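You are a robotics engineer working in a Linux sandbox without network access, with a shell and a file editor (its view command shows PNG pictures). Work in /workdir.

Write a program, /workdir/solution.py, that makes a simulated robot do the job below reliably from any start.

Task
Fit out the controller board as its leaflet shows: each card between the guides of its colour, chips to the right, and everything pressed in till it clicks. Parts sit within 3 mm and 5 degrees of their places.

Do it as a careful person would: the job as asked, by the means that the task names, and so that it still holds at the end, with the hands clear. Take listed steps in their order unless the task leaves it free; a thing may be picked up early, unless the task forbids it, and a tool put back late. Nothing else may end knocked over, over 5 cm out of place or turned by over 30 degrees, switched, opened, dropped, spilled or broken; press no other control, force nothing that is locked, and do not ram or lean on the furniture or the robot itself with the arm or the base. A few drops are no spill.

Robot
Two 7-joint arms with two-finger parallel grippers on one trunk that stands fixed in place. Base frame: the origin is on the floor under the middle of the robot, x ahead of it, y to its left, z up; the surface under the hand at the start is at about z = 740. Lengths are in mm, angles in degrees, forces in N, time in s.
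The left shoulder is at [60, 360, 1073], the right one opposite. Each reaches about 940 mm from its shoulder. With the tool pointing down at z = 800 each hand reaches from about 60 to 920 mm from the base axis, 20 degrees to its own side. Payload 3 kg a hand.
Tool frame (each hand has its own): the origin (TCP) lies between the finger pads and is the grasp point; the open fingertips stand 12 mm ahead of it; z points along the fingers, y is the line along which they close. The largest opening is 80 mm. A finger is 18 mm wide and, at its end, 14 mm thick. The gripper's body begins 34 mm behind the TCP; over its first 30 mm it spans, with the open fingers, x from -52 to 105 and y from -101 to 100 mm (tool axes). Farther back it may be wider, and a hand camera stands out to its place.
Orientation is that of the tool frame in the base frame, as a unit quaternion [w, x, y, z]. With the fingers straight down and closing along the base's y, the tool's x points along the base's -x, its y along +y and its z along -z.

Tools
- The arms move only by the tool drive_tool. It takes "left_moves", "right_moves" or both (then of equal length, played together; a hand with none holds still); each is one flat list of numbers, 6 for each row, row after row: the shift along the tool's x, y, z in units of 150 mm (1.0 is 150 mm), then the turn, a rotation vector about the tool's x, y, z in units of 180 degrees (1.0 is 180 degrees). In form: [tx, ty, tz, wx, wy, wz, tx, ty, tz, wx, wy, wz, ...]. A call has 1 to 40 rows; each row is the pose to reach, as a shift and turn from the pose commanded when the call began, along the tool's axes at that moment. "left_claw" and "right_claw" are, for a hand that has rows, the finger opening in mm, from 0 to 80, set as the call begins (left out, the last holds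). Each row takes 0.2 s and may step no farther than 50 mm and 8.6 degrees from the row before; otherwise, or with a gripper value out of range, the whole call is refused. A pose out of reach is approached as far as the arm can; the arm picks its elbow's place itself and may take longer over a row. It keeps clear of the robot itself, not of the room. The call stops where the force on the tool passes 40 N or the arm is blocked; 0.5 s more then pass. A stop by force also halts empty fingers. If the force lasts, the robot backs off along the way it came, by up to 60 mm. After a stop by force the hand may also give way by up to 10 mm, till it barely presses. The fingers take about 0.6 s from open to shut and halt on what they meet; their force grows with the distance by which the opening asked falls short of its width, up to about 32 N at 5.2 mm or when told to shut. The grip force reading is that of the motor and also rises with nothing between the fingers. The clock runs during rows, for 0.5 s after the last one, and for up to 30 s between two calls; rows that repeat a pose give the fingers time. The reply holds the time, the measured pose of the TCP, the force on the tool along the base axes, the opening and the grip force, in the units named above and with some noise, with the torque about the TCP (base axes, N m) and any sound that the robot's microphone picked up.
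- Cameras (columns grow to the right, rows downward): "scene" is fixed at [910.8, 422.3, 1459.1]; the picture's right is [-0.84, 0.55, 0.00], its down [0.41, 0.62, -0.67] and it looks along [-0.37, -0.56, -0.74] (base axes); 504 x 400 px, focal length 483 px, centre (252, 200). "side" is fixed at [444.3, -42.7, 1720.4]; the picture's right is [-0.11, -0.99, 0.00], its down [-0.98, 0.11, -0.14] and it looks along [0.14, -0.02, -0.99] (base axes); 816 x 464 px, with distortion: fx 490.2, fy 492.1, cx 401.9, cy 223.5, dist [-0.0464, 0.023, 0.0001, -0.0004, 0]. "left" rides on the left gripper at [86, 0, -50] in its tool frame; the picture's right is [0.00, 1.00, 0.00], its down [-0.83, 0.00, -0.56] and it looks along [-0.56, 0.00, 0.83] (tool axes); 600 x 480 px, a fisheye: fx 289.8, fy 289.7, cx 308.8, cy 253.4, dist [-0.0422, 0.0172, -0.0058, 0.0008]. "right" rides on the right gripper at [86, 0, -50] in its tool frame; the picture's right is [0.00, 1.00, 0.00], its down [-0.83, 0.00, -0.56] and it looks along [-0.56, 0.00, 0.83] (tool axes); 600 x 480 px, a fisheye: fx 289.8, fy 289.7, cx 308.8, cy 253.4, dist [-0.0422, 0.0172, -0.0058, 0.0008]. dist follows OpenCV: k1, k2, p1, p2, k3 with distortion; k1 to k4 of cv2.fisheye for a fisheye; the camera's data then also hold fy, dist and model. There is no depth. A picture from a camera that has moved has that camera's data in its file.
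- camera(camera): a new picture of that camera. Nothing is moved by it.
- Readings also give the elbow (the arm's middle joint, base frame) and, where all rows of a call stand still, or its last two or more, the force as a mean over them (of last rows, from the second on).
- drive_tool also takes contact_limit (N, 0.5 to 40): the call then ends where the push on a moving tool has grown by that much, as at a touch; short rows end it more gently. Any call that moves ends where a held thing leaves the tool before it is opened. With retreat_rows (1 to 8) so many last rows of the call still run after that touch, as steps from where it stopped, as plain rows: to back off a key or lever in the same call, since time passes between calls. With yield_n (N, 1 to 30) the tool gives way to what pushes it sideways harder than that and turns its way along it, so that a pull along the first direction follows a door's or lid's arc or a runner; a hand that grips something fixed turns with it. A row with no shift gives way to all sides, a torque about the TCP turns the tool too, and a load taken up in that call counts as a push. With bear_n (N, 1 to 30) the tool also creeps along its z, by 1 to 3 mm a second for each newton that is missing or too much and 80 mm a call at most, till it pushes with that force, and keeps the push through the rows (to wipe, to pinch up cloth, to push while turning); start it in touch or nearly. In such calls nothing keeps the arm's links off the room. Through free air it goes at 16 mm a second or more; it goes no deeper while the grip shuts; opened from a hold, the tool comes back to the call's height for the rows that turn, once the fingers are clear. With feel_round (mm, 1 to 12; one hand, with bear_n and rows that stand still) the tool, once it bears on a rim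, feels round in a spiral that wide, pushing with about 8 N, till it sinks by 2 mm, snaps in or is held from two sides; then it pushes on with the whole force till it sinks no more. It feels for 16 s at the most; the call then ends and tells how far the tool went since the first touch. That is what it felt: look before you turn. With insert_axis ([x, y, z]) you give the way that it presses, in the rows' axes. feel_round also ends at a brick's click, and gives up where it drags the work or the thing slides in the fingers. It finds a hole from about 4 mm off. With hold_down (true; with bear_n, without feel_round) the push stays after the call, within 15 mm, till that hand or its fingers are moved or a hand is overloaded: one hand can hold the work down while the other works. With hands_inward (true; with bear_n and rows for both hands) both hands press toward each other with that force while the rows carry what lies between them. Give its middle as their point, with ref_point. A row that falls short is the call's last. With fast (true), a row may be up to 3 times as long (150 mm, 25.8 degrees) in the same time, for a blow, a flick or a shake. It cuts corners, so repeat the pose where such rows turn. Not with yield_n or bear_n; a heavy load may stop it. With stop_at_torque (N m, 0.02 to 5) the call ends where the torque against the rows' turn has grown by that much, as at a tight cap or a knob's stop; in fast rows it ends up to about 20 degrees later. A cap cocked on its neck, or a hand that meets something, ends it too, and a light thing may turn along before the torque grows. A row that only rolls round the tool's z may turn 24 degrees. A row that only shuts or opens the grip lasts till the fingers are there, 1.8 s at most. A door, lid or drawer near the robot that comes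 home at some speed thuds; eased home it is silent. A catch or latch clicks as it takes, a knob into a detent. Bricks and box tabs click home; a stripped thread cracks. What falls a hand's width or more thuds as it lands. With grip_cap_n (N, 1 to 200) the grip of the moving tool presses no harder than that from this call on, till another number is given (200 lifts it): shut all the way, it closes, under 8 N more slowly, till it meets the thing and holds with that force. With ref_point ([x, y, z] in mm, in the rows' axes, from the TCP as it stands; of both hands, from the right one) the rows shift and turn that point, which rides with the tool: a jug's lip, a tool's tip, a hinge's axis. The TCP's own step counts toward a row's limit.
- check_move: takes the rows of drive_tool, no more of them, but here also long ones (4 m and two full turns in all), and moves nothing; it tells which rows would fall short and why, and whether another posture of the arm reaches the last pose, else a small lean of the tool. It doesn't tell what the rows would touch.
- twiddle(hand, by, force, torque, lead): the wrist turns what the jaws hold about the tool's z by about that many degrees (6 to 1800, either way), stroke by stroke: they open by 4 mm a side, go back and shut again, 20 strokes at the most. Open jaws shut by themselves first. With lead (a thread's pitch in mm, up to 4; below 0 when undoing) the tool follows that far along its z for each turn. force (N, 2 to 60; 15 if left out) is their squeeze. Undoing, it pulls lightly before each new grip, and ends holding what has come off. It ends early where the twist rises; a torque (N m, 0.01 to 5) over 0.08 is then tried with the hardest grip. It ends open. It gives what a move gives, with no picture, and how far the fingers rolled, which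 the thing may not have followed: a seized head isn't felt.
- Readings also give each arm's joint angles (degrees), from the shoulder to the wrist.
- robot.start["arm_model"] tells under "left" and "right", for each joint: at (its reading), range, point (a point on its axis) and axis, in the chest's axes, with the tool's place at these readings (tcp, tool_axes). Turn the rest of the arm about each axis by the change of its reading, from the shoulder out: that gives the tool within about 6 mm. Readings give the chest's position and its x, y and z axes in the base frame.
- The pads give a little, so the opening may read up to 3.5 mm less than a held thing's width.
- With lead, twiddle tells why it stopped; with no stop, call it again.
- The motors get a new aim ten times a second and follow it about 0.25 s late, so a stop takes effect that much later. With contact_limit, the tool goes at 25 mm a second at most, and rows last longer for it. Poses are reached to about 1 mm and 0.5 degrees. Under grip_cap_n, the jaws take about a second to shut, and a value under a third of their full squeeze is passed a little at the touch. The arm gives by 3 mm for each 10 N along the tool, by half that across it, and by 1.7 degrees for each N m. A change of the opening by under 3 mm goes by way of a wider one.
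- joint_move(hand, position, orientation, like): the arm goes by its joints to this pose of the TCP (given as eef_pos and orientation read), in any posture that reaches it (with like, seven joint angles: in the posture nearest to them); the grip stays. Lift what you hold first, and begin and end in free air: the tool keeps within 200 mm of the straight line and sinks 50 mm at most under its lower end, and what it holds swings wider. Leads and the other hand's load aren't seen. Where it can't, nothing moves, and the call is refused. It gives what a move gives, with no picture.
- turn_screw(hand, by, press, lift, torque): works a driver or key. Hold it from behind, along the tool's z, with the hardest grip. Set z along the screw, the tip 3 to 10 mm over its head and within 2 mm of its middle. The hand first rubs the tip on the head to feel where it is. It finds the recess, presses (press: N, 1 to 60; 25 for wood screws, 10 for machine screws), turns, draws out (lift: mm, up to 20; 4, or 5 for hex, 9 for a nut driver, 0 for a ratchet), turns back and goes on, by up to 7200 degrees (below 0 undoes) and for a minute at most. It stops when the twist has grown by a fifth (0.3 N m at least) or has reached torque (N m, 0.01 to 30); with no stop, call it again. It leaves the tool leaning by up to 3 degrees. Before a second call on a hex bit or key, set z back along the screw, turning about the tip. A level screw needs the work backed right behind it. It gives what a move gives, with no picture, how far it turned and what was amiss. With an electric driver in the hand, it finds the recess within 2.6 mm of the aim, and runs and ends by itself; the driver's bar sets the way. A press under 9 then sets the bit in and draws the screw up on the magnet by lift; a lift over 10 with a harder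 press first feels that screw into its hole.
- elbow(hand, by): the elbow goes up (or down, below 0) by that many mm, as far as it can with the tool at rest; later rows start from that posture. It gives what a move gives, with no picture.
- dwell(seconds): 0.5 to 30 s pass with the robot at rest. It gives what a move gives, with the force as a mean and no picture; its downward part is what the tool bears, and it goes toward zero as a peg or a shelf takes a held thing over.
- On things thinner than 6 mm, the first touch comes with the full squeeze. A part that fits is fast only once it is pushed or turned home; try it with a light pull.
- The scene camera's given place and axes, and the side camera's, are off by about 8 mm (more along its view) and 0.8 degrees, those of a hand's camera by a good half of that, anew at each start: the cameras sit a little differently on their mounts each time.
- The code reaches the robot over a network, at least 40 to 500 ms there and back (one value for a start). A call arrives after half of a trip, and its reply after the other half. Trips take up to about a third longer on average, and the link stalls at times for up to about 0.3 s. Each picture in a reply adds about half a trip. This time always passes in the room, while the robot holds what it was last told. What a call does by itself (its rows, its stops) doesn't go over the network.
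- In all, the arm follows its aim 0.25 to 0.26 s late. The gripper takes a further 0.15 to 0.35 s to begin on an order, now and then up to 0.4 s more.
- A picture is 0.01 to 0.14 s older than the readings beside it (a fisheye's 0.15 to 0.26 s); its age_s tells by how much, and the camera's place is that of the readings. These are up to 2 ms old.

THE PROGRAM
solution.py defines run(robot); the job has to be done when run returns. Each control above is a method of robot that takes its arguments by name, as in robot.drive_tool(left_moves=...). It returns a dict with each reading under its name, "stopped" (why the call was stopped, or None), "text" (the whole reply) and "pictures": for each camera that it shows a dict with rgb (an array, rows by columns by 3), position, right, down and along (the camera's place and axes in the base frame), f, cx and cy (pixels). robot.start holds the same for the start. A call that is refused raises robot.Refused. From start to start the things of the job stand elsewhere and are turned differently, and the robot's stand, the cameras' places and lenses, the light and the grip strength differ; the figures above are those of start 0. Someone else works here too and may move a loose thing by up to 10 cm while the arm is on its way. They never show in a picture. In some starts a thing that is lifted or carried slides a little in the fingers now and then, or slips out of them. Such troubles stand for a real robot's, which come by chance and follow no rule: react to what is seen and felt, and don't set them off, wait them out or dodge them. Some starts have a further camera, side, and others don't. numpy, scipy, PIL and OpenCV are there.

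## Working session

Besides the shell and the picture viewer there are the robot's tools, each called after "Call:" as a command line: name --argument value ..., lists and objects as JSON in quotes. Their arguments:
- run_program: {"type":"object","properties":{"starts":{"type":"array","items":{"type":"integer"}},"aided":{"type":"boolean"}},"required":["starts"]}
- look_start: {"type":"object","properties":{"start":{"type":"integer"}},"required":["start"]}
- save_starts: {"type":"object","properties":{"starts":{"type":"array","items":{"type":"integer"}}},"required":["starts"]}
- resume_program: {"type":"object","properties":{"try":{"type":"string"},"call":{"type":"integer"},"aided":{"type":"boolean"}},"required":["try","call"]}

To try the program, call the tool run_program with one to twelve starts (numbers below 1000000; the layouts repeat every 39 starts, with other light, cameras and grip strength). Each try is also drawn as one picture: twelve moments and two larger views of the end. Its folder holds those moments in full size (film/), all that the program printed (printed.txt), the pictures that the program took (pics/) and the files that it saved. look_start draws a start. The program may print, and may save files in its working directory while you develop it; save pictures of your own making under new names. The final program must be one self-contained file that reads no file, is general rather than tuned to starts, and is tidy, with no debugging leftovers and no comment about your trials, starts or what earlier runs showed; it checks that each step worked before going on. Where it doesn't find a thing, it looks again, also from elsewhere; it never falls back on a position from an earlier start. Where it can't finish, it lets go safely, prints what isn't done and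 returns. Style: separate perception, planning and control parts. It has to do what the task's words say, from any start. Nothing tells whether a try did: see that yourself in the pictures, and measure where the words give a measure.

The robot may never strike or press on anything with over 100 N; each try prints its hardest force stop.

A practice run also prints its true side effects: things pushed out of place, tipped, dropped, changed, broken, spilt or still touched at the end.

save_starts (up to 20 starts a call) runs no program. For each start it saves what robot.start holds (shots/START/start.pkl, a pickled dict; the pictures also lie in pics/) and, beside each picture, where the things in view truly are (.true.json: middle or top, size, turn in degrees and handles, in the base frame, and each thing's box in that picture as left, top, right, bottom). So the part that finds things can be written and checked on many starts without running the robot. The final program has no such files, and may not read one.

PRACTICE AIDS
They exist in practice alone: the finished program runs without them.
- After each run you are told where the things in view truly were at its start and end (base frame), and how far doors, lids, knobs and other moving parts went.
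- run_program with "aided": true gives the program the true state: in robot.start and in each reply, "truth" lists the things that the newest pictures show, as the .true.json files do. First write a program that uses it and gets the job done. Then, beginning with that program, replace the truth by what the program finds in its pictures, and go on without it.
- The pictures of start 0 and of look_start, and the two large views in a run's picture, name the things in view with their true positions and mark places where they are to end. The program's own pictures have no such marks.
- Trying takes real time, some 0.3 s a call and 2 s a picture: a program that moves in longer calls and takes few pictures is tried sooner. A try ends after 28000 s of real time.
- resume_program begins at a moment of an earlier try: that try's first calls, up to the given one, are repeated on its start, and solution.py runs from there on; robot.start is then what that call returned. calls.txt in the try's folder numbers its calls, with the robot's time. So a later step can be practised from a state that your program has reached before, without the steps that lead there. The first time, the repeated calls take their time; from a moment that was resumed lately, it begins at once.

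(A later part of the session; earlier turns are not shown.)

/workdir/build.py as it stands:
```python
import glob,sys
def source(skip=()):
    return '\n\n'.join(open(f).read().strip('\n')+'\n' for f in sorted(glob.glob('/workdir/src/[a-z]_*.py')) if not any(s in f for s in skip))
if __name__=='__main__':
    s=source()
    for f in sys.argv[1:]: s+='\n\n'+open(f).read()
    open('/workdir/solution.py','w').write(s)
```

```bash
cd /workdir && diff -r src_038 src; python build.py && awk 'length>120{print FILENAME": "FNR}' solution.py; python -m pyflakes solution.py 2>/dev/null; wc solution.py
```

```text
diff -r src_038/k_motion.py src/k_motion.py
143a144,151
>     def covers(self, points):
>         return points[..., 2] < self.height.ravel()[self.cells(points)]
> 
>     def openness(self, places):
>         """How far the bare table reaches around each place."""
>         distances = cv2.distanceTransform((self.height < TABLE + 1).astype(np.uint8), cv2.DIST_L2, 5)
>         return distances.ravel()[self.cells(places)]
> 
146d153
<         room = cv2.distanceTransform((self.height < TABLE + 1).astype(np.uint8), cv2.DIST_L2, 5)
148c155
<         room = np.minimum(room.ravel()[self.cells(places)], 125)
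---
>         room = np.minimum(self.openness(places), 125)
diff -r src_038/l_plan.py src/l_plan.py
115a116,123
> @dataclass
> class Drag:
>     """One hand sets its shut fingertips on a part, with the tool at this pose, and draws it over the table."""
>     hand: str
>     tool: np.ndarray
>     shift: np.ndarray
> 
> 
243,244c251,255
<     def press(self, pose):
<         """The hand and the tool's pose with which shut fingers best touch the top of the part, or None."""
---
>     def touch(self, points):
>         """The hand and the tool's pose with which shut fingers best touch the first point from above, or None.
> 
>         From there they can go on to the other points.
>         """
248,251c259,262
<         tools = frame(carry(pose, self.shape.height * EZ), rotations) @ frame(-lowest)
<         clearance = (MARGIN_COSTS[self.terrain.room_at(tools, np.vstack([FINGER_SKIN, HAND_SKIN]))]
<                      + 12 * (1 + rotations[:, 2, 2]))
<         costs = clearance + self.reach_costs(tools, np.arange(len(tools)), clearance)
---
>         tools = frame(points[:, None], rotations) @ frame(-lowest)
>         room = np.max([self.terrain.room_at(poses, np.vstack([FINGER_SKIN, HAND_SKIN])) for poses in tools], 0)
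>         clearance = MARGIN_COSTS[room] + 12 * (1 + rotations[:, 2, 2])
>         costs = clearance + self.reach_costs(tools[0], np.arange(len(rotations)), clearance)
253c264,278
<         return (HANDS[hand], tools[best]) if costs.min() < np.inf else None
---
>         return (HANDS[hand], tools[0, best]) if costs.min() < np.inf else None
> 
>     def drag(self, pose, low, high):
>         """How fingertips can draw a part that lies flat into the open, best between two corners; or None."""
>         skin = carry(pose, self.shape.skin)
>         middle, top = skin.mean(0), skin[:, 2].max()
>         shifts = np.arange(0, 161, 5)[:, None, None] * (turn(np.outer(np.arange(0, 360, 15), EZ)) @ EX)
>         covered = self.terrain.covers(middle + shifts[:, :, None] + 0.8 * (skin - middle)).sum(-1)
>         ends = (middle + shifts)[..., :2]
>         astray = np.linalg.norm(ends - ends.clip(low, high), axis=-1)
>         gain = np.minimum(self.terrain.openness(ends), 55) - 0.1 * np.linalg.norm(shifts, axis=-1) - 0.3 * astray
>         gain = np.where((covered > covered[0]).cumsum(0), 0, gain - gain[0])
>         end, way = np.unravel_index(gain.argmax(), gain.shape)
>         touch = gain.max() > 5 and top < TABLE + 25 and self.touch(shifts[:end + 1, way] + [*middle[:2], top])
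>         return Drag(*touch, shifts[end, way]) if touch else None
diff -r src_038/q_job.py src/q_job.py
264,268c264,265
<     def press(self, part, name, tool):
<         """Push a part that stands in its socket home with the fingertips, and rock it if it jams.
< 
<         One that stays silent although it is all the way down has clicked before.
<         """
---
>     def point_at(self, part, name, tool):
>         """Bring the shut fingertips to just over the pose in which they touch a part; returns the hand."""
273a271,286
>         return hand
> 
>     def drag(self, part, drag):
>         """Draw a part over the table under the fingertips; it then has to be found again."""
>         hand = self.point_at(part, drag.hand, drag.tool)
>         if hand.grope(-32, 3) and hand.height_over(drag.tool) < 5:
>             hand.bear_down(np.outer(np.linspace(0, 1, 20), drag.shift), 4, contact_limit=12)
>         part.lose(part.place + drag.shift)
>         self.lift(hand)
> 
>     def press(self, part, name, tool):
>         """Push a part that stands in its socket home with the fingertips, and rock it if it jams.
> 
>         One that stays silent although it is all the way down has clicked before.
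>         """
>         hand = self.point_at(part, name, tool)
diff -r src_038/r_run.py src/r_run.py
17a18,21
>     def handy(self):
>         """Two corners of the part of the bench that the hands reach well."""
>         return (max(self.scene.board.pose[0, 3] - 370, 380), -440), (740, 280)
> 
19c23
<         return terrain.free_spots((max(self.scene.board.pose[0, 3] - 370, 380), -440), (740, 280))
---
>         return terrain.free_spots(*self.handy())
45a50,52
>     def planner(self, part, *without):
>         return Planner(self.arms, self.scene.solids(*without), part.shape, self.failures)
> 
47c54
<         return Planner(self.arms, self.scene.solids(*without), part.shape, self.failures).snatch(part.pose)
---
>         return self.planner(part, *without).snatch(part.pose)
50c57,60
<         """The transfer that best brings a shut-in part into the open: its own, or that of a neighbour."""
---
>         """What best brings a shut-in part into the open: a transfer of it or of a neighbour, or a drag.
> 
>         Drags and tight grips take turns.
>         """
59a70,71
>         if own is None or (own.cost > 12 and len(self.failures) % 2 == 0):
>             return part, self.planner(part, part).drag(part.pose, *self.handy()) or own
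93c105
<             press = Planner(self.arms, self.scene.solids(part), part.shape, self.failures).press(socket)
---
>             press = self.planner(part, part).touch(carry(socket, part.shape.height * EZ)[None])
99a112,114
>             if isinstance(transfer, Drag):
>                 self.failures.append((transfer.hand, transfer.tool))
>                 return self.drag(part, transfer)
  2217  13395 112927 solution.py
```

```bash
cd /workdir && python build.py log.py
```

```text
(no output)
```

Call:
run_program --starts '[672,673,674,675,676,677,678,679,680,681,682,683]' --aided true

```text
start 672: the program ran to its end; ended at 717 s after 462 calls; force stops 0; side effects: none; picture: runs/043_start672/film.png
truly, at the start (base frame, mm): white circuit card middle [554.0, 118.0, 787.0], turned -90.0 degrees; red circuit card middle [555.0, 44.0, 787.0], turned -90.0 degrees; yellow circuit card middle [554.0, 188.0, 787.0], turned -90.0 degrees; green circuit card middle [555.0, 80.0, 787.0], turned -90.0 degrees; blue circuit card middle [554.0, 152.0, 787.0], turned -90.0 degrees; relay middle [447.0, 232.0, 762.0], turned 114.0 degrees; blade fuse middle [566.0, -352.0, 744.0], turned -86.0 degrees; relay middle [491.0, -120.0, 762.0], turned 22.0 degrees; blade fuse middle [528.0, -15.0, 744.0], turned 144.0 degrees; green loop plug middle [462.0, -34.0, 759.0], turned 21.0 degrees; orange loop plug middle [504.0, -208.0, 759.0], turned 79.0 degrees; capacitor middle [811.0, -273.0, 763.0], turned 150.0 degrees; memory cell middle [662.0, -251.0, 757.0], turned 4.0 degrees; card stand middle [554.0, 120.0, 753.0], turned -90.0 degrees; parts block middle [575.0, -118.0, 747.0], turned -90.0 degrees; controller leaflet middle [920.0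, 71.0, 873.0], turned -90.0 degrees
truly, at the end (base frame, mm): white circuit card middle [738.0, 135.0, 797.0], turned -90.0 degrees; red circuit card middle [738.0, 97.0, 797.0], turned -90.0 degrees; yellow circuit card middle [738.0, 61.0, 797.0], turned -90.0 degrees; green circuit card middle [738.0, 25.0, 797.0], turned -90.0 degrees; blue circuit card middle [738.0, -11.0, 797.0], turned -90.0 degrees; relay middle [763.0, -105.0, 777.0], turned 90.0 degrees; blade fuse middle [714.0, -58.0, 771.0], turned -90.0 degrees; relay middle [763.0, -58.0, 777.0], turned -90.0 degrees; blade fuse middle [714.0, -105.0, 770.0], turned 90.0 degrees; green loop plug middle [664.0, -50.0, 774.0], turned -90.0 degrees; orange loop plug middle [665.0, -108.0, 775.0], turned -90.0 degrees; capacitor middle [760.0, -153.0, 776.0], turned -171.0 degrees; memory cell middle [695.0, -153.0, 770.0], turned -38.0 degrees; force sensor middle [585.0, 525.0, 752.0], turned -90.0 degrees; stop button middle [665.0, 520.0, 752.0], turned -90.0 degrees; parts block middle [574.0, -119.0, 747.0], turned -90.0 degrees
All parts have clicked home.
cpu 121 sim 717 calls 462

start 673: the program ran to its end; ended at 797 s after 477 calls; force stops 0; side effects: none; picture: runs/043_start673/film.png
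truly, at the start (base frame, mm): white circuit card middle [567.0, 76.0, 787.0], turned -84.0 degrees; red circuit card middle [574.0, 3.0, 787.0], turned -84.0 degrees; yellow circuit card middle [559.0, 146.0, 787.0], turned -84.0 degrees; green circuit card middle [571.0, 39.0, 787.0], turned -84.0 degrees; blue circuit card middle [563.0, 110.0, 787.0], turned -84.0 degrees; relay middle [483.0, -61.0, 762.0], turned 7.0 degrees; blade fuse middle [623.0, -381.0, 744.0], turned -55.0 degrees; relay middle [709.0, 229.0, 762.0], turned -26.0 degrees; blade fuse middle [727.0, -325.0, 744.0], turned 44.0 degrees; green loop plug middle [563.0, -423.0, 759.0], turned 130.0 degrees; orange loop plug middle [433.0, 1.0, 759.0], turned 84.0 degrees; capacitor middle [439.0, -200.0, 763.0], turned -114.0 degrees; memory cell middle [784.0, -298.0, 757.0], turned 14.0 degrees; card stand middle [567.0, 78.0, 753.0], turned -84.0 degrees; controller leaflet middle [943.0, 0.0, 873.0], turned -89.0 degrees; parts block middle [575.0, -168.0, 747.0], turned -90.0 degrees
truly, at the end (base frame, mm): white circuit card middle [738.0, 85.0, 797.0], turned -90.0 degrees; red circuit card middle [738.0, 47.0, 797.0], turned -90.0 degrees; yellow circuit card middle [738.0, 11.0, 797.0], turned -90.0 degrees; green circuit card middle [738.0, -25.0, 797.0], turned -90.0 degrees; blue circuit card middle [738.0, -61.0, 797.0], turned -90.0 degrees; relay middle [763.0, -108.0, 777.0], turned -90.0 degrees; blade fuse middle [714.0, -108.0, 770.0], turned -90.0 degrees; relay middle [763.0, -155.0, 777.0], turned 90.0 degrees; blade fuse middle [714.0, -155.0, 771.0], turned -90.0 degrees; green loop plug middle [665.0, -100.0, 774.0], turned 90.0 degrees; orange loop plug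 middle [665.0, -158.0, 774.0], turned -91.0 degrees; capacitor middle [760.0, -203.0, 776.0], turned -65.0 degrees; memory cell middle [695.0, -203.0, 770.0], turned 30.0 degrees; force sensor middle [585.0, 475.0, 752.0], turned -90.0 degrees; stop button middle [665.0, 470.0, 752.0], turned -90.0 degrees; parts block middle [575.0, -168.0, 747.0], turned -90.0 degrees
Trying again, as the memory cell has left the fingers.
All parts have clicked home.
cpu 132 sim 797 calls 477

start 674: the program ran to its end; ended at 754 s after 474 calls; force stops 0; side effects: none; picture: runs/043_start674/film.png
truly, at the start (base frame, mm): white circuit card middle [556.0, 146.0, 787.0], turned -89.0 degrees; red circuit card middle [557.0, 73.0, 787.0], turned -89.0 degrees; yellow circuit card middle [554.0, 217.0, 787.0], turned -89.0 degrees; green circuit card middle [556.0, 109.0, 787.0], turned -89.0 degrees; blue circuit card middle [555.0, 181.0, 787.0], turned -89.0 degrees; relay middle [517.0, -71.0, 762.0], turned -149.0 degrees; blade fuse middle [589.0, -247.0, 744.0], turned 101.0 degrees; relay middle [718.0, 270.0, 762.0], turned 177.0 degrees; blade fuse middle [625.0, 3.0, 747.0], turned 0.0 degrees; green loop plug middle [480.0, -138.0, 759.0], turned 174.0 degrees; orange loop plug middle [544.0, 15.0, 759.0], turned 85.0 degrees; capacitor middle [648.0, -270.0, 763.0], turned 40.0 degrees; memory cell middle [490.0, -247.0, 757.0], turned -7.0 degrees; card stand middle [556.0, 148.0, 753.0], turned -89.0 degrees; parts block middle [575.0, -118.0, 747.0], turned -90.0 degrees; controller leaflet middle [932.0, -27.0, 873.0], turned -91.0 degrees
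truly, at the end (base frame, mm): white circuit card middle [738.0, 135.0, 797.0], turned -90.0 degrees; red circuit card middle [738.0, 97.0, 797.0], turned -90.0 degrees; yellow circuit card middle [738.0, 61.0, 797.0], turned -90.0 degrees; green circuit card middle [738.0, 25.0, 797.0], turned -90.0 degrees; blue circuit card middle [738.0, -11.0, 797.0], turned -90.0 degrees; relay middle [763.0, -58.0, 777.0], turned 90.0 degrees; blade fuse middle [714.0, -58.0, 770.0], turned -90.0 degrees; relay middle [763.0, -104.0, 777.0], turned -90.0 degrees; blade fuse middle [714.0, -105.0, 770.0], turned 90.0 degrees; green loop plug middle [665.0, -49.0, 774.0], turned 90.0 degrees; orange loop plug middle [665.0, -108.0, 774.0], turned 90.0 degrees; capacitor middle [760.0, -153.0, 776.0], turned 154.0 degrees; memory cell middle [695.0, -153.0, 770.0], turned -96.0 degrees; force sensor middle [585.0, 525.0, 752.0], turned -90.0 degrees; stop button middle [665.0, 520.0, 752.0], turned -90.0 degrees; parts block middle [576.0, -118.0, 747.0], turned -90.0 degrees
All parts have clicked home.
cpu 113 sim 754 calls 473

start 675: the program ran to its end; ended at 689 s after 458 calls; force stops 0; side effects: none; picture: runs/043_start675/film.png
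truly, at the start (base frame, mm): white circuit card middle [528.0, 132.0, 787.0], turned -97.0 degrees; red circuit card middle [519.0, 59.0, 787.0], turned -97.0 degrees; yellow circuit card middle [536.0, 202.0, 787.0], turned -97.0 degrees; green circuit card middle [523.0, 95.0, 787.0], turned -97.0 degrees; blue circuit card middle [532.0, 167.0, 787.0], turned -97.0 degrees; relay middle [460.0, 10.0, 762.0], turned -103.0 degrees; blade fuse middle [688.0, -190.0, 749.0], turned 90.0 degrees; relay middle [446.0, -225.0, 762.0], turned -59.0 degrees; blade fuse middle [636.0, -22.0, 750.0], turned 8.0 degrees; green loop plug middle [718.0, -308.0, 759.0], turned 9.0 degrees; orange loop plug middle [595.0, -229.0, 759.0], turned -129.0 degrees; capacitor middle [764.0, -372.0, 763.0], turned 68.0 degrees; memory cell middle [571.0, -269.0, 757.0], turned 94.0 degrees; card stand middle [528.0, 134.0, 753.0], turned -97.0 degrees; parts block middle [575.0, -118.0, 747.0], turned -90.0 degrees; stop button middle [665.0, 520.0, 752.0], turned -90.0 degrees
truly, at the end (base frame, mm): white circuit card middle [738.0, 135.0, 797.0], turned -90.0 degrees; red circuit card middle [738.0, 97.0, 797.0], turned -90.0 degrees; yellow circuit card middle [738.0, 61.0, 797.0], turned -90.0 degrees; green circuit card middle [738.0, 25.0, 797.0], turned -90.0 degrees; blue circuit card middle [738.0, -11.0, 797.0], turned -90.0 degrees; relay middle [763.0, -58.0, 777.0], turned 90.0 degrees; blade fuse middle [714.0, -105.0, 771.0], turned 90.0 degrees; relay middle [763.0, -105.0, 777.0], turned 90.0 degrees; blade fuse middle [714.0, -58.0, 770.0], turned 90.0 degrees; green loop plug middle [665.0, -50.0, 774.0], turned -90.0 degrees; orange loop plug middle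 [665.0, -108.0, 774.0], turned -90.0 degrees; capacitor middle [760.0, -153.0, 776.0], turned 121.0 degrees; memory cell middle [695.0, -153.0, 770.0], turned -122.0 degrees; force sensor middle [585.0, 525.0, 752.0], turned -90.0 degrees; stop button middle [665.0, 520.0, 752.0], turned -90.0 degrees; parts block middle [575.0, -120.0, 747.0], turned -90.0 degrees
All parts have clicked home.
cpu 113 sim 689 calls 458

start 676: the program ran to its end; ended at 1122 s after 703 calls; force stops 0; side effects: none; picture: runs/043_start676/film.png
truly, at the start (base frame, mm): white circuit card middle [625.0, 13.0, 787.0], turned -90.0 degrees; red circuit card middle [625.0, -60.0, 787.0], turned -90.0 degrees; yellow circuit card middle [625.0, 84.0, 787.0], turned -90.0 degrees; green circuit card middle [625.0, -24.0, 787.0], turned -90.0 degrees; blue circuit card middle [625.0, 48.0, 787.0], turned -90.0 degrees; relay middle [476.0, -233.0, 762.0], turned 56.0 degrees; blade fuse middle [837.0, -355.0, 744.0], turned 61.0 degrees; relay middle [511.0, -89.0, 762.0], turned -152.0 degrees; blade fuse middle [664.0, -117.0, 744.0], turned -127.0 degrees; green loop plug middle [532.0, -176.0, 759.0], turned -152.0 degrees; orange loop plug middle [595.0, -352.0, 759.0], turned -172.0 degrees; capacitor middle [729.0, -404.0, 763.0], turned -72.0 degrees; memory cell middle [547.0, -437.0, 757.0], turned -32.0 degrees; parts block middle [625.0, -218.0, 747.0], turned -90.0 degrees; card stand middle [625.0, 15.0, 753.0], turned -90.0 degrees
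truly, at the end (base frame, mm): white circuit card middle [788.0, 35.0, 797.0], turned -90.0 degrees; red circuit card middle [788.0, -3.0, 797.0], turned -90.0 degrees; yellow circuit card middle [788.0, -39.0, 797.0], turned -90.0 degrees; green circuit card middle [788.0, -75.0, 797.0], turned -90.0 degrees; blue circuit card middle [788.0, -111.0, 797.0], turned -90.0 degrees; relay middle [813.0, -158.0, 777.0], turned 90.0 degrees; blade fuse middle [765.0, -158.0, 770.0], turned -90.0 degrees; relay middle [813.0, -204.0, 777.0], turned 90.0 degrees; blade fuse middle [764.0, -205.0, 771.0], turned -90.0 degrees; green loop plug middle [715.0, -149.0, 774.0], turned 90.0 degrees; orange loop plug middle [715.0, -207.0, 774.0], turned 90.0 degrees; capacitor middle [810.0, -253.0, 776.0], turned -27.0 degrees; memory cell middle [745.0, -253.0, 770.0], turned 16.0 degrees; force sensor middle [635.0, 425.0, 752.0], turned -90.0 degrees; parts block middle [625.0, -218.0, 747.0], turned -90.0 degrees; stop button middle [715.0, 420.0, 752.0], turned -90.0 degrees
Trying again, as the right arm was stopped on its way.
Trying again, as the right arm was stopped on its way.
Trying again, as the memory cell did not go in.
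Trying again, as something is no longer where it was.
Trying again, as the fingers met something beside the fuse.
All parts have clicked home.
cpu 196 sim 1122 calls 703

start 677: the program ran to its end; ended at 735 s after 433 calls; force stops 0; side effects: none; picture: runs/043_start677/film.png
truly, at the start (base frame, mm): white circuit card middle [518.0, 30.0, 787.0], turned -90.0 degrees; red circuit card middle [518.0, -43.0, 787.0], turned -90.0 degrees; yellow circuit card middle [518.0, 101.0, 787.0], turned -90.0 degrees; green circuit card middle [518.0, -7.0, 787.0], turned -90.0 degrees; blue circuit card middle [518.0, 65.0, 787.0], turned -90.0 degrees; relay middle [595.0, -6.0, 762.0], turned -121.0 degrees; blade fuse middle [444.0, -70.0, 744.0], turned 85.0 degrees; relay middle [622.0, -167.0, 762.0], turned 104.0 degrees; blade fuse middle [777.0, -436.0, 744.0], turned -140.0 degrees; green loop plug middle [783.0, -330.0, 759.0], turned 12.0 degrees; orange loop plug middle [497.0, -243.0, 759.0], turned -16.0 degrees; capacitor middle [441.0, -193.0, 763.0], turned 147.0 degrees; memory cell middle [666.0, -383.0, 757.0], turned -115.0 degrees; card stand middle [518.0, 32.0, 753.0], turned -90.0 degrees; parts block middle [575.0, -168.0, 747.0], turned -90.0 degrees
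truly, at the end (base frame, mm): white circuit card middle [738.0, 85.0, 797.0], turned -90.0 degrees; red circuit card middle [738.0, 47.0, 797.0], turned -90.0 degrees; yellow circuit card middle [738.0, 11.0, 797.0], turned -90.0 degrees; green circuit card middle [738.0, -25.0, 797.0], turned -90.0 degrees; blue circuit card middle [738.0, -61.0, 797.0], turned -90.0 degrees; relay middle [763.0, -154.0, 777.0], turned -90.0 degrees; blade fuse middle [714.0, -155.0, 770.0], turned -90.0 degrees; relay middle [763.0, -108.0, 777.0], turned -90.0 degrees; blade fuse middle [714.0, -108.0, 770.0], turned -90.0 degrees; green loop plug middle [665.0, -99.0, 774.0], turned 90.0 degrees; orange loop plug middle [665.0, -158.0, 774.0], turned -90.0 degrees; capacitor middle [760.0, -203.0, 777.0], turned 67.0 degrees; memory cell middle [695.0, -203.0, 770.0], turned -15.0 degrees; force sensor middle [585.0, 475.0, 752.0], turned -90.0 degrees; stop button middle [665.0, 470.0, 752.0], turned -90.0 degrees; parts block middle [575.0, -167.0, 747.0], turned -90.0 degrees
All parts have clicked home.
cpu 104 sim 735 calls 433

start 678: the program ran to its end; ended at 1253 s after 785 calls; force stops 0; side effects: none; picture: runs/043_start678/film.png
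truly, at the start (base frame, mm): white circuit card middle [625.0, 63.0, 787.0], turned -90.0 degrees; red circuit card middle [625.0, -11.0, 787.0], turned -90.0 degrees; yellow circuit card middle [625.0, 133.0, 787.0], turned -90.0 degrees; green circuit card middle [625.0, 25.0, 787.0], turned -90.0 degrees; blue circuit card middle [625.0, 97.0, 787.0], turned -90.0 degrees; relay middle [839.0, -274.0, 750.0], turned 95.0 degrees; blade fuse middle [599.0, -66.0, 744.0], turned 68.0 degrees; relay middle [526.0, -99.0, 762.0], turned -99.0 degrees; blade fuse middle [659.0, -290.0, 744.0], turned 117.0 degrees; green loop plug middle [551.0, -426.0, 759.0], turned 93.0 degrees; orange loop plug middle [718.0, -405.0, 759.0], turned 150.0 degrees; capacitor middle [806.0, -317.0, 763.0], turned 132.0 degrees; memory cell middle [647.0, -360.0, 757.0], turned 48.0 degrees; card stand middle [625.0, 65.0, 753.0], turned -90.0 degrees; force sensor middle [635.0, 475.0, 752.0], turned -90.0 degrees; parts block middle [625.0, -169.0, 747.0], turned -90.0 degrees
truly, at the end (base frame, mm): white circuit card middle [788.0, 84.0, 797.0], turned -90.0 degrees; red circuit card middle [788.0, 47.0, 797.0], turned -90.0 degrees; yellow circuit card middle [788.0, 11.0, 797.0], turned -90.0 degrees; green circuit card middle [788.0, -25.0, 797.0], turned -90.0 degrees; blue circuit card middle [788.0, -61.0, 797.0], turned -90.0 degrees; relay middle [813.0, -155.0, 777.0], turned 90.0 degrees; blade fuse middle [764.0, -108.0, 770.0], turned -90.0 degrees; relay middle [813.0, -108.0, 777.0], turned 90.0 degrees; blade fuse middle [764.0, -155.0, 771.0], turned -90.0 degrees; green loop plug middle [715.0, -100.0, 774.0], turned 90.0 degrees; orange loop plug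 middle [715.0, -158.0, 774.0], turned 90.0 degrees; capacitor middle [810.0, -203.0, 776.0], turned 175.0 degrees; memory cell middle [745.0, -203.0, 770.0], turned -117.0 degrees; force sensor middle [635.0, 475.0, 752.0], turned -90.0 degrees; stop button middle [715.0, 470.0, 752.0], turned -90.0 degrees; parts block middle [625.0, -169.0, 747.0], turned -90.0 degrees
Trying again, as the right arm was stopped on its way.
Trying again, as the right arm was stopped on its way.
Trying again, as the right arm was stopped on its way.
Trying again, as something is no longer where it was.
Trying again, as something is no longer where it was.
Trying again, as the capacitor did not go in.
Trying again, as something is no longer where it was.
Trying again, as the right arm was stopped on its way.
All parts have clicked home.
cpu 278 sim 1253 calls 785

start 679: the program ran to its end; ended at 670 s after 412 calls; force stops 0; side effects: none; picture: runs/043_start679/film.png
truly, at the start (base frame, mm): white circuit card middle [563.0, 168.0, 787.0], turned -95.0 degrees; red circuit card middle [557.0, 95.0, 787.0], turned -95.0 degrees; yellow circuit card middle [568.0, 238.0, 787.0], turned -95.0 degrees; green circuit card middle [560.0, 130.0, 787.0], turned -95.0 degrees; blue circuit card middle [565.0, 202.0, 787.0], turned -95.0 degrees; relay middle [449.0, -43.0, 762.0], turned -163.0 degrees; blade fuse middle [628.0, -241.0, 744.0], turned 178.0 degrees; relay middle [476.0, 95.0, 762.0], turned -15.0 degrees; blade fuse middle [457.0, -263.0, 744.0], turned 166.0 degrees; green loop plug middle [636.0, -306.0, 759.0], turned 65.0 degrees; orange loop plug middle [788.0, -265.0, 759.0], turned 45.0 degrees; capacitor middle [458.0, -177.0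, 763.0], turned 63.0 degrees; memory cell middle [565.0, -229.0, 757.0], turned -120.0 degrees; card stand middle [563.0, 170.0, 753.0], turned -95.0 degrees; controller leaflet middle [935.0, 48.0, 873.0], turned -92.0 degrees; parts block middle [575.0, -118.0, 747.0], turned -90.0 degrees
truly, at the end (base frame, mm): white circuit card middle [738.0, 135.0, 797.0], turned -90.0 degrees; red circuit card middle [738.0, 97.0, 797.0], turned -90.0 degrees; yellow circuit card middle [738.0, 61.0, 797.0], turned -90.0 degrees; green circuit card middle [738.0, 25.0, 797.0], turned -90.0 degrees; blue circuit card middle [738.0, -11.0, 797.0], turned -90.0 degrees; relay middle [763.0, -58.0, 777.0], turned 90.0 degrees; blade fuse middle [714.0, -58.0, 771.0], turned -90.0 degrees; relay middle [763.0, -105.0, 778.0], turned 90.0 degrees; blade fuse middle [714.0, -105.0, 770.0], turned 90.0 degrees; green loop plug middle [665.0, -50.0, 774.0], turned -90.0 degrees; orange loop plug middle [665.0, -107.0, 775.0], turned -90.0 degrees; capacitor middle [760.0, -153.0, 776.0], turned -89.0 degrees; memory cell middle [695.0, -153.0, 770.0], turned -118.0 degrees; force sensor middle [585.0, 525.0, 752.0], turned -90.0 degrees; stop button middle [665.0, 520.0, 752.0], turned -90.0 degrees; card stand middle [563.0, 170.0, 753.0], turned -95.0 degrees
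All parts have clicked home.
cpu 102 sim 670 calls 412

start 680: the program ran to its end; ended at 1056 s after 660 calls; force stops 0; side effects: none; picture: runs/043_start680/film.png
truly, at the start (base frame, mm): white circuit card middle [636.0, 88.0, 787.0], turned -90.0 degrees; red circuit card middle [636.0, 14.0, 787.0], turned -90.0 degrees; yellow circuit card middle [636.0, 158.0, 787.0], turned -90.0 degrees; green circuit card middle [636.0, 50.0, 787.0], turned -90.0 degrees; blue circuit card middle [636.0, 122.0, 787.0], turned -90.0 degrees; relay middle [576.0, 230.0, 762.0], turned -36.0 degrees; blade fuse middle [536.0, -66.0, 744.0], turned -107.0 degrees; relay middle [768.0, -269.0, 762.0], turned 97.0 degrees; blade fuse middle [595.0, -63.0, 744.0], turned 52.0 degrees; green loop plug middle [710.0, -387.0, 759.0], turned -164.0 degrees; orange loop plug middle [827.0, -307.0, 759.0], turned -16.0 degrees; capacitor middle [485.0, -252.0, 763.0], turned -51.0 degrees; memory cell middle [681.0, -298.0, 757.0], turned -155.0 degrees; parts block middle [675.0, -118.0, 747.0], turned -90.0 degrees; card stand middle [636.0, 89.0, 753.0], turned -90.0 degrees
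truly, at the end (base frame, mm): white circuit card middle [838.0, 135.0, 797.0], turned -90.0 degrees; red circuit card middle [838.0, 97.0, 797.0], turned -90.0 degrees; yellow circuit card middle [838.0, 61.0, 797.0], turned -90.0 degrees; green circuit card middle [838.0, 25.0, 797.0], turned -90.0 degrees; blue circuit card middle [838.0, -11.0, 797.0], turned -90.0 degrees; relay middle [862.0, -105.0, 777.0], turned 90.0 degrees; blade fuse middle [814.0, -58.0, 770.0], turned 90.0 degrees; relay middle [863.0, -58.0, 777.0], turned 90.0 degrees; blade fuse middle [814.0, -105.0, 770.0], turned 90.0 degrees; green loop plug middle [765.0, -50.0, 774.0], turned 90.0 degrees; orange loop plug middle [765.0, -108.0, 774.0], turned -90.0 degrees; capacitor middle [860.0, -153.0, 777.0], turned -110.0 degrees; memory cell middle [795.0, -153.0, 770.0], turned -133.0 degrees; force sensor middle [685.0, 525.0, 752.0], turned -90.0 degrees
Trying again, as the relay has left the fingers.
Trying again, as the right arm was stopped on its way.
All parts have clicked home.
cpu 163 sim 1056 calls 660

start 681: the program ran to its end; ended at 805 s after 473 calls; force stops 0; side effects: none; picture: runs/043_start681/film.png
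truly, at the start (base frame, mm): white circuit card middle [577.0, 122.0, 787.0], turned -95.0 degrees; red circuit card middle [570.0, 48.0, 787.0], turned -95.0 degrees; yellow circuit card middle [584.0, 192.0, 787.0], turned -95.0 degrees; green circuit card middle [573.0, 84.0, 787.0], turned -95.0 degrees; blue circuit card middle [580.0, 156.0, 787.0], turned -95.0 degrees; relay middle [502.0, -207.0, 762.0], turned -1.0 degrees; blade fuse middle [875.0, -331.0, 744.0], turned -71.0 degrees; relay middle [510.0, -64.0, 762.0], turned 48.0 degrees; blade fuse middle [625.0, -283.0, 744.0], turned 63.0 degrees; green loop plug middle [400.0, -253.0, 759.0], turned 167.0 degrees; orange loop plug middle [459.0, -260.0, 759.0], turned 20.0 degrees; capacitor middle [555.0, -300.0, 763.0], turned 84.0 degrees; memory cell middle [562.0, -370.0, 757.0], turned -24.0 degrees; card stand middle [577.0, 123.0, 753.0], turned -95.0 degrees; parts block middle [575.0, -168.0, 747.0], turned -90.0 degrees
truly, at the end (base frame, mm): white circuit card middle [738.0, 85.0, 797.0], turned -90.0 degrees; red circuit card middle [738.0, 47.0, 797.0], turned -90.0 degrees; yellow circuit card middle [738.0, 11.0, 797.0], turned -90.0 degrees; green circuit card middle [738.0, -25.0, 797.0], turned -90.0 degrees; blue circuit card middle [738.0, -61.0, 797.0], turned -90.0 degrees; relay middle [763.0, -108.0, 777.0], turned -90.0 degrees; blade fuse middle [714.0, -155.0, 770.0], turned -90.0 degrees; relay middle [763.0, -154.0, 777.0], turned -90.0 degrees; blade fuse middle [714.0, -108.0, 770.0], turned -90.0 degrees; green loop plug middle [665.0, -99.0, 774.0], turned 90.0 degrees; orange loop plug middle [665.0, -157.0, 775.0], turned -90.0 degrees; capacitor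 middle [760.0, -203.0, 776.0], turned -49.0 degrees; memory cell middle [695.0, -203.0, 770.0], turned -119.0 degrees; force sensor middle [585.0, 475.0, 752.0], turned -90.0 degrees; stop button middle [665.0, 470.0, 752.0], turned -90.0 degrees; parts block middle [575.0, -168.0, 747.0], turned -90.0 degrees
All parts have clicked home.
cpu 112 sim 804 calls 473

start 682: the program ran to its end; ended at 659 s after 411 calls; force stops 0; side effects: none; picture: runs/043_start682/film.png
truly, at the start (base frame, mm): white circuit card middle [621.0, 133.0, 787.0], turned -94.0 degrees; red circuit card middle [617.0, 60.0, 787.0], turned -94.0 degrees; yellow circuit card middle [626.0, 204.0, 787.0], turned -94.0 degrees; green circuit card middle [619.0, 96.0, 787.0], turned -94.0 degrees; blue circuit card middle [624.0, 168.0, 787.0], turned -94.0 degrees; relay middle [638.0, 8.0, 762.0], turned -138.0 degrees; blade fuse middle [510.0, 30.0, 744.0], turned -160.0 degrees; relay middle [513.0, -37.0, 762.0], turned -165.0 degrees; blade fuse middle [494.0, -250.0, 744.0], turned 25.0 degrees; green loop plug middle [535.0, -88.0, 759.0], turned -91.0 degrees; orange loop plug middle [580.0, -11.0, 759.0], turned 28.0 degrees; capacitor middle [735.0, -316.0, 763.0], turned -124.0 degrees; memory cell middle [689.0, -252.0, 757.0], turned 14.0 degrees; card stand middle [621.0, 135.0, 753.0], turned -94.0 degrees; parts block middle [625.0, -119.0, 747.0], turned -90.0 degrees; force sensor middle [635.0, 525.0, 752.0], turned -90.0 degrees
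truly, at the end (base frame, mm): white circuit card middle [788.0, 134.0, 797.0], turned -90.0 degrees; red circuit card middle [788.0, 97.0, 797.0], turned -90.0 degrees; yellow circuit card middle [788.0, 61.0, 797.0], turned -90.0 degrees; green circuit card middle [788.0, 25.0, 797.0], turned -90.0 degrees; blue circuit card middle [788.0, -11.0, 797.0], turned -90.0 degrees; relay middle [813.0, -59.0, 777.0], turned 90.0 degrees; blade fuse middle [764.0, -58.0, 770.0], turned 90.0 degrees; relay middle [813.0, -105.0, 777.0], turned 90.0 degrees; blade fuse middle [764.0, -105.0, 771.0], turned 90.0 degrees; green loop plug middle [715.0, -50.0, 774.0], turned 90.0 degrees; orange loop plug middle [715.0, -108.0, 775.0], turned -90.0 degrees; capacitor middle [810.0, -153.0, 776.0], turned -150.0 degrees; memory cell middle [745.0, -153.0, 770.0], turned -16.0 degrees; force sensor middle [635.0, 525.0, 752.0], turned -90.0 degrees; stop button middle [715.0, 520.0, 752.0], turned -90.0 degrees
All parts have clicked home.
cpu 107 sim 659 calls 411

start 683: the program ran to its end; ended at 1059 s after 631 calls; force stops 0; side effects: none; picture: runs/043_start683/film.png
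truly, at the start (base frame, mm): white circuit card middle [558.0, 128.0, 787.0], turned -100.0 degrees; red circuit card middle [545.0, 55.0, 787.0], turned -100.0 degrees; yellow circuit card middle [570.0, 197.0, 787.0], turned -100.0 degrees; green circuit card middle [551.0, 91.0, 787.0], turned -100.0 degrees; blue circuit card middle [564.0, 162.0, 787.0], turned -100.0 degrees; relay middle [431.0, 6.0, 762.0], turned 167.0 degrees; blade fuse middle [590.0, -342.0, 744.0], turned -129.0 degrees; relay middle [496.0, -158.0, 762.0], turned -165.0 degrees; blade fuse middle [684.0, -306.0, 744.0], turned 50.0 degrees; green loop plug middle [550.0, -2.0, 759.0], turned -123.0 degrees; orange loop plug middle [727.0, -230.0, 759.0], turned 99.0 degrees; capacitor middle [647.0, -380.0, 763.0], turned -94.0 degrees; memory cell middle [636.0, -229.0, 757.0], turned 31.0 degrees; card stand middle [558.0, 130.0, 753.0], turned -100.0 degrees; parts block middle [575.0, -118.0, 747.0], turned -90.0 degrees
truly, at the end (base frame, mm): white circuit card middle [738.0, 135.0, 797.0], turned -90.0 degrees; red circuit card middle [738.0, 97.0, 797.0], turned -90.0 degrees; yellow circuit card middle [738.0, 61.0, 797.0], turned -90.0 degrees; green circuit card middle [738.0, 25.0, 797.0], turned -90.0 degrees; blue circuit card middle [738.0, -11.0, 797.0], turned -90.0 degrees; relay middle [763.0, -58.0, 777.0], turned 90.0 degrees; blade fuse middle [714.0, -58.0, 770.0], turned -90.0 degrees; relay middle [763.0, -105.0, 778.0], turned -90.0 degrees; blade fuse middle [714.0, -105.0, 770.0], turned 90.0 degrees; green loop plug middle [665.0, -50.0, 774.0], turned -90.0 degrees; orange loop plug middle [665.0, -108.0, 774.0], turned 90.0 degrees; capacitor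 middle [760.0, -153.0, 776.0], turned 23.0 degrees; memory cell middle [695.0, -153.0, 770.0], turned -80.0 degrees; force sensor middle [585.0, 525.0, 752.0], turned -90.0 degrees; stop button middle [665.0, 520.0, 752.0], turned -90.0 degrees; parts block middle [575.0, -119.0, 747.0], turned -90.0 degrees
Trying again, as the white card has left the fingers.
Trying again, as the right arm has no free way.
Trying again, as the right arm has no free way.
Trying again, as the right arm has no free way.
Trying again, as the right arm has no free way.
Trying again, as the right arm was stopped on its way.
Trying again, as the memory cell has left the fingers.
Trying again, as the fingers did not close on the fuse as expected.
All parts have clicked home.
cpu 184 sim 1059 calls 631
```

```bash
cd /workdir; for s in 673 676 678 680 683; do echo == $s; grep -E "^(DRAG|!!|SEEK v[1-9])|ROUGH|thud|LOST" runs/043_start$s/log.txt | cut -c1-210; done; grep -h DRAG runs/043_*/log.txt
```

```text
== 673
!! #221 the memory cell has left the fingers
SEEK v31-34 [('memory cell', '[782.5,-296.1,757.] up1.00')] lost []
== 676
    #157 263s r joint [722.6,-111.8,890.5] F[0.6,-1.4,-1.1] w0.0 heard: thud the held thing left the tool; the commanded pose i
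!! #157 the right arm was stopped on its way
SEEK v25-28 [('relay', '[619.7,-105.9,750.5] up0.00')] lost []
!! #261 the right arm was stopped on its way
SEEK v37-40 [('memory cell', '[543.9,-407.3,748.3] up0.00')] lost []
!! #332 the memory cell did not go in
SEEK v46-49 [('memory cell', '[451.6,-54.6,757.1] up-1.00')] lost []
    v54 LOST ['memory cell']
!! #386 something is no longer where it was
SEEK v55-58 [('memory cell', '[465.2,97.2,748.3] up0.00')] lost []
!! #550 the fingers met something beside the fuse
SEEK v73-76 [('fuse', '[661.4,-120.5,744.5] up0.00')] lost []
== 678
!! #183 the right arm was stopped on its way
SEEK v27-30 [('relay', '[664.4,-206.1,750.5] up0.00')] lost []
!! #230 the right arm was stopped on its way
SEEK v34-37 [('relay', '[515.9,-122.1,750.5] up0.00')] lost []
!! #318 the right arm was stopped on its way
SEEK v45-48 [('capacitor', '[765.4,-185.,767.] up-1.00')] lost []
    v49 LOST ['capacitor']
!! #336 something is no longer where it was
SEEK v50-53 [('capacitor', '[765.4,-185.2,772.8] up-1.00')] lost []
    v58 LOST ['capacitor']
!! #383 something is no longer where it was
SEEK v59-62 [('capacitor', '[456.1,58.3,755.2] up0.01')] lost []
!! #449 the capacitor did not go in
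SEEK v68-71 [('capacitor', '[455.3,-89.3,763.6] up-1.00')] lost []
    v76 LOST ['capacitor']
!! #504 something is no longer where it was
SEEK v77-80 [('capacitor', '[463.4,-93.1,755.] up0.00')] lost []
    #529 900s r joint [584.8,-84.6,896.] F[1.7,-3.4,-2.3] w0.0 heard: thud the held thing left the tool; the commanded pose i
!! #529 the right arm was stopped on its way
SEEK v82-85 [('capacitor', '[491.7,-142.,763.] up1.00')] lost []
== 680
!! #78 the relay has left the fingers
SEEK v17-20 [('relay', '[631.4,207.5,750.5] up0.00')] lost []
    #153 277s r joint [861.3,-105.1,944.4] F[0.6,0.5,0.3] w0.0 heard: thud 
!! #154 the right arm was stopped on its way
SEEK v27-40 [('relay', '[820.,-87.5,771.5] up0.45')] lost []
PICK #202 relay [820.,-87.5,771.5] right ROUGH open43 tilt24 cost3.5
SEEK v42-45 [('relay', '[439.,60.5,750.5] up0.00')] lost []
== 683
!! #59 the white card has left the fingers
SEEK v16-19 [('white card', '[766.1,122.1,832.9] up0.45')] lost []
PICK #74 white card [766.1,122.1,832.9] right ROUGH open28 tilt28 cost7.9
SEEK v21-24 [('white card', '[422.6,-235.2,747.] up0.07')] lost []
!! #110 the right arm has no free way
!! #111 the right arm has no free way
!! #112 the right arm has no free way
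!! #113 the right arm has no free way
!! #285 the right arm was stopped on its way
SEEK v41-44 [('relay', '[376.8,-183.9,750.5] up0.00')] lost []
!! #343 the memory cell has left the fingers
SEEK v50-53 [('memory cell', '[727.4,-278.5,748.3] up0.00')] lost []
!! #445 the fingers did not close on the fuse as expected
SEEK v62-65 [('fuse', '[599.4,-278.4,744.5] up0.00')] lost []
```

```bash
cd /workdir && awk '/^!! #261/,/SEEK v55/' runs/043_start676/log.txt | cut -c1-170 | head -120
```

```text
!! #261 the right arm was stopped on its way
    #263 428s r drive [641.9,-376.1,877.9] F[-1.3,-0.5,0.3] w0.0 
SEEK v37-40 [('memory cell', '[543.9,-407.3,748.3] up0.00')] lost []
PICK #276 memory cell [543.9,-407.3,748.3] right w17 open31 tilt30 cost7.6
    #277 452s r drive [614.5,-360.,892.6] F[0.,0.7,-0.3] w31.0 
    v41 track memory cell [0.4,-0.1,-0.] [-0.,-0.5,-0.] g0.49
    #282 460s r grope4 [558.,-413.5,757.6] F[0.,0.9,-0.5] w31.0 
    #283 461s r drive [558.1,-413.6,757.7] F[-0.6,0.4,1.1] w15.3 
    #284 463s r grope2.5 [557.9,-413.7,786.5] F[-0.1,-0.6,-0.1] w15.3 
  PLACE #286 home tool[747.9,-261.3,785.1] tilt60 rel31
    v42 TRUE [-1.,-0.1,0.7] tilt 180 vs 0
    v42 inhand [-0.,-0.,0.]
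    v43 TRUE [-0.8,0.2,1.4] tilt 180 vs 0
    v43 inhand [0.3,-0.,0.6]
    #295 479s r grope3 [747.4,-261.5,794.8] F[0.2,0.4,-0.1] w15.3 the force on the tool changed by as much as was as
    #296 480s r drive [747.9,-261.6,792.6] F[-0.1,-2.3,0.] w15.3 
    #297 481s r drive [748.,-261.7,790.3] F[-0.1,-0.6,-0.3] w15.3 
    #298 482s r drive [747.1,-261.7,787.8] F[1.4,0.2,-0.3] w15.3 
    #299 482s r drive [747.4,-261.6,786.] F[-0.9,0.7,3.7] w15.3 
    #300 483s r drive [747.6,-261.6,785.8] F[-2.6,-1.,8.3] w15.3 
    #301 484s r drive [747.7,-261.6,785.8] F[-1.4,-1.5,12.] w15.3 
    #302 485s r drive [747.6,-261.7,785.7] F[0.4,-0.4,15.4] w15.3 
    #303 486s r drive [747.6,-261.8,785.6] F[-1.7,-1.3,20.7] w15.3 
    #304 487s r drive [747.7,-261.6,786.] F[-0.7,0.1,1.2] w15.3 
    #305 494s r feel22/3 [747.7,-263.1,785.6] F[1.5,0.2,2.5] w15.3 first touch: [-0.2, -1.4, 0.0] it sank and bears again, or is held from two sides
    #306 496s r grope12 [747.8,-263.3,806.9] F[-0.4,0.,0.4] w15.3 
    v44 TRUE [-1.,-0.5,0.1] tilt 179 vs 0
    v44 inhand [-0.,0.,0.]
    #310 500s r grope3 [748.2,-262.2,785.7] F[-0.7,0.6,-0.4] w15.3 the force on the tool changed by as much as was as
    #311 501s r drive [748.,-262.2,785.6] F[0.1,0.1,3.4] w15.3 
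    #312 502s r drive [748.3,-262.2,785.4] F[-3.3,-1.,9.2] w15.3 
    #313 503s r drive [748.3,-262.3,785.3] F[-3.4,-1.9,15.5] w15.3 
    #314 504s r drive [748.1,-262.4,785.2] F[-1.,-0.6,18.3] w15.3 
    #315 504s r drive [748.2,-262.2,785.6] F[-1.1,0.2,2.6] w15.3 
    #316 512s r feel22/4 [748.1,-263.,785.3] F[-1.4,0.5,2.7] w15.3 first touch: [-0.1, -0.7, -0.1] it sank and bears again, or is held from two sides
    #317 514s r grope12 [748.3,-263.3,807.] F[-0.4,0.4,-0.1] w15.3 
    v45 TRUE [-0.9,-0.,-0.4] tilt 178 vs 0
    v45 inhand [-0.,0.,0.]
    #321 518s r grope3 [748.1,-262.3,794.2] F[0.6,-0.5,-0.5] w15.3 the force on the tool changed by as much as was as
    #322 518s r drive [748.,-262.3,792.2] F[-0.2,-0.8,-0.3] w15.3 
    #323 519s r drive [748.1,-262.3,789.] F[-0.4,0.1,0.1] w15.3 
    #324 520s r drive [748.1,-262.3,786.9] F[-0.2,0.3,-0.7] w15.3 
    #325 521s r drive [748.,-262.5,785.6] F[-0.6,-0.3,3.4] w15.3 
    #326 522s r drive [748.2,-262.5,785.2] F[-3.2,-0.5,8.9] w15.3 
    #327 523s r drive [748.2,-262.6,785.2] F[-2.6,-0.7,13.4] w15.3 
    #328 524s r drive [748.1,-262.6,785.1] F[-1.3,-1.6,16.3] w15.3 
    #329 524s r drive [748.1,-262.6,785.1] F[-2.1,0.2,21.7] w15.3 
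    #330 525s r drive [748.2,-262.7,785.5] F[0.4,-0.3,1.4] w15.3 
    #331 532s r feel22/6 [747.5,-263.2,785.2] F[-0.6,-0.2,4.2] w15.3 first touch: [-0.6, -0.6, -0.1] it sank and bears again, or is held from two sides
    #332 533s r grope12 [748.1,-263.9,806.2] F[-0.3,0.,-1.] w15.3 
!! #332 the memory cell did not go in
ASIDE
    #338 544s r grope3 [460.4,-60.6,772.4] F[-0.3,0.,0.7] w15.3 the force on the tool changed by as much as was as
    #339 545s r drive [460.4,-60.6,772.4] F[0.2,-0.9,-0.3] w30.5 
SEEK v46-49 [('memory cell', '[451.6,-54.6,757.1] up-1.00')] lost []
PICK #353 memory cell [451.6,-54.6,757.1] right w17 open31 tilt60 cost15.3
    #354 585s r drive [424.,-38.7,892.8] F[-0.8,0.1,0.2] w30.5 
    v50 track memory cell [-0.3,0.1,-0.] [-0.,-0.,-0.1] g0.90
    #359 592s r grope4 [448.5,-45.6,772.3] F[0.,0.2,0.1] w30.5 
    #360 593s r drive [448.5,-45.6,772.3] F[1.3,0.,-0.4] w15.7 
    #361 596s r grope2.5 [448.6,-45.3,800.5] F[-1.1,-0.4,0.5] w15.6 
  PLACE #363 table tool[449.4,79.3,757.7] tilt30 rel31
    v51 TRUE [0.2,-0.2,0.5] tilt 90 vs 90
    v51 inhand [-7.,-0.,4.]
  PLACE #368 table tool[476.6,106.4,757.7] tilt30 rel31
    v52 TRUE [7.,0.3,-3.5] tilt 90 vs 90
    v52 inhand [0.,0.,0.]
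    v53 TRUE [7.,0.3,-3.4] tilt 90 vs 90
    v53 inhand [0.,0.,0.]
    #377 636s r grope2.5 [476.9,106.3,757.9] F[0.4,0.3,-0.4] w15.6 the force on the tool changed by as much as was as
    #378 638s r drive [476.9,106.3,757.9] F[0.7,0.4,0.2] w30.5 
PICK #380 memory cell [460.2,90.,748.3] right w17 open31 tilt30 cost7.6
    #381 644s r drive [477.4,106.5,865.] F[0.,-0.6,0.1] w30.5 
    v54 track memory cell [5.3,6.8,0.] [0.,-0.6,0.] g-1.00
    v54 LOST ['memory cell']
!! #386 something is no longer where it was
SEEK v55-58 [('memory cell', '[465.2,97.2,748.3] up0.00')] lost []
```

```bash
cd /workdir && awk '/SEEK v21-24/,/PICK #11[4-9]/' runs/043_start683/log.txt | cut -c1-170 | head -40
```

```text
SEEK v21-24 [('white card', '[422.6,-235.2,747.] up0.07')] lost []
PICK #109 white card [422.6,-235.2,747.] right w44 open58 tilt11 cost20.7
    #110 218s r drive [310.5,-219.1,909.6] F[0.4,0.5,0.7] w58.0 
!! #110 the right arm has no free way
PICK #110 white card [422.6,-235.2,747.] right w44 open58 tilt36 cost21.7
    #111 221s r drive [310.5,-219.1,909.6] F[-0.1,-0.7,0.2] w58.0 
!! #111 the right arm has no free way
PICK #111 white card [422.6,-235.2,747.] right w44 open58 tilt14 cost21.7
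    #112 224s r drive [310.5,-219.1,909.6] F[-0.2,0.1,0.1] w58.0 
!! #112 the right arm has no free way
PICK #112 white card [422.6,-235.2,747.] right w44 open58 tilt24 cost22.0
    #113 227s r drive [310.5,-219.1,909.6] F[0.,0.4,0.1] w58.0 
!! #113 the right arm has no free way
PICK #113 white card [422.6,-235.2,747.] right w44 open58 tilt11 cost24.5
    #114 231s r drive [310.5,-219.1,909.6] F[0.3,0.5,0.5] w58.0 
    v25 track white card [0.1,0.1,-0.] [-0.,0.1,0.] g0.80
    #123 248s r grope4 [423.6,-232.9,760.4] F[0.1,0.,-0.1] w58.0 
    #124 249s r drive [423.6,-232.9,760.4] F[0.5,0.,-0.6] w43.0 
    #125 252s r grope2.5 [423.3,-233.3,788.5] F[-0.2,-0.1,-0.5] w43.0 
  PLACE #128 table tool[391.7,141.7,760.4] tilt11 rel58
    v26 TRUE [1.,0.6,0.6] tilt 85 vs 86
    #139 275s r grope2.5 [391.9,141.7,760.3] F[-0.6,-0.4,1.3] w43.0 the force on the tool changed by as much as was as
    #140 276s r drive [391.9,141.8,760.3] F[0.3,0.3,-0.7] w57.8 
PICK #142 white card [390.,140.,747.] left w44 open58 tilt36 cost10.8
    #145 286s l drive [400.3,449.9,1040.2] F[-0.9,-0.3,-0.3] w57.7 
    v27 track white card [1.1,0.1,-0.] [-0.,0.1,0.] g0.76
    #151 294s l grope4 [394.9,143.3,757.1] F[-0.1,0.8,-0.1] w57.7 
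    #152 296s l drive [394.8,143.3,757.1] F[-0.6,0.1,0.2] w42.9 
    #153 298s l grope2.5 [394.6,143.4,784.2] F[-0.5,-0.1,0.] w42.9 
  PLACE #156 home tool[738.6,144.5,837.] tilt50 rel58
    v28 TRUE [4.,0.,2.1] tilt 1 vs 0
    v28 inhand [0.,0.,0.]
    v29 TRUE [4.5,0.3,2.1] tilt 1 vs 0
    v29 inhand [0.,0.,0.]
    #165 313s l grope3 [738.7,144.5,884.5] F[-2.4,0.6,0.6] w42.9 the force on the tool changed by as much as was as
    #166 320s l feel22/3 [737.9,144.6,841.9] F[-1.3,-1.,1.3] w42.9 first touch: [-0.6, -0.1, -6.3] heard: snap it sank and bears again, or is held from two sides
    #167 321s l drive [737.9,144.6,841.9] F[0.,-1.1,-0.8] w57.8 
PICK #169 red card [546.,55.5,821.4] left w13 open22 tilt3 cost7.7
    #170 327s l drive [738.,144.3,898.5] F[0.,-0.3,0.2] w21.8 
    v30 track red card [-0.1,-0.7,-0.] [0.,-0.,-0.4] g0.69
```

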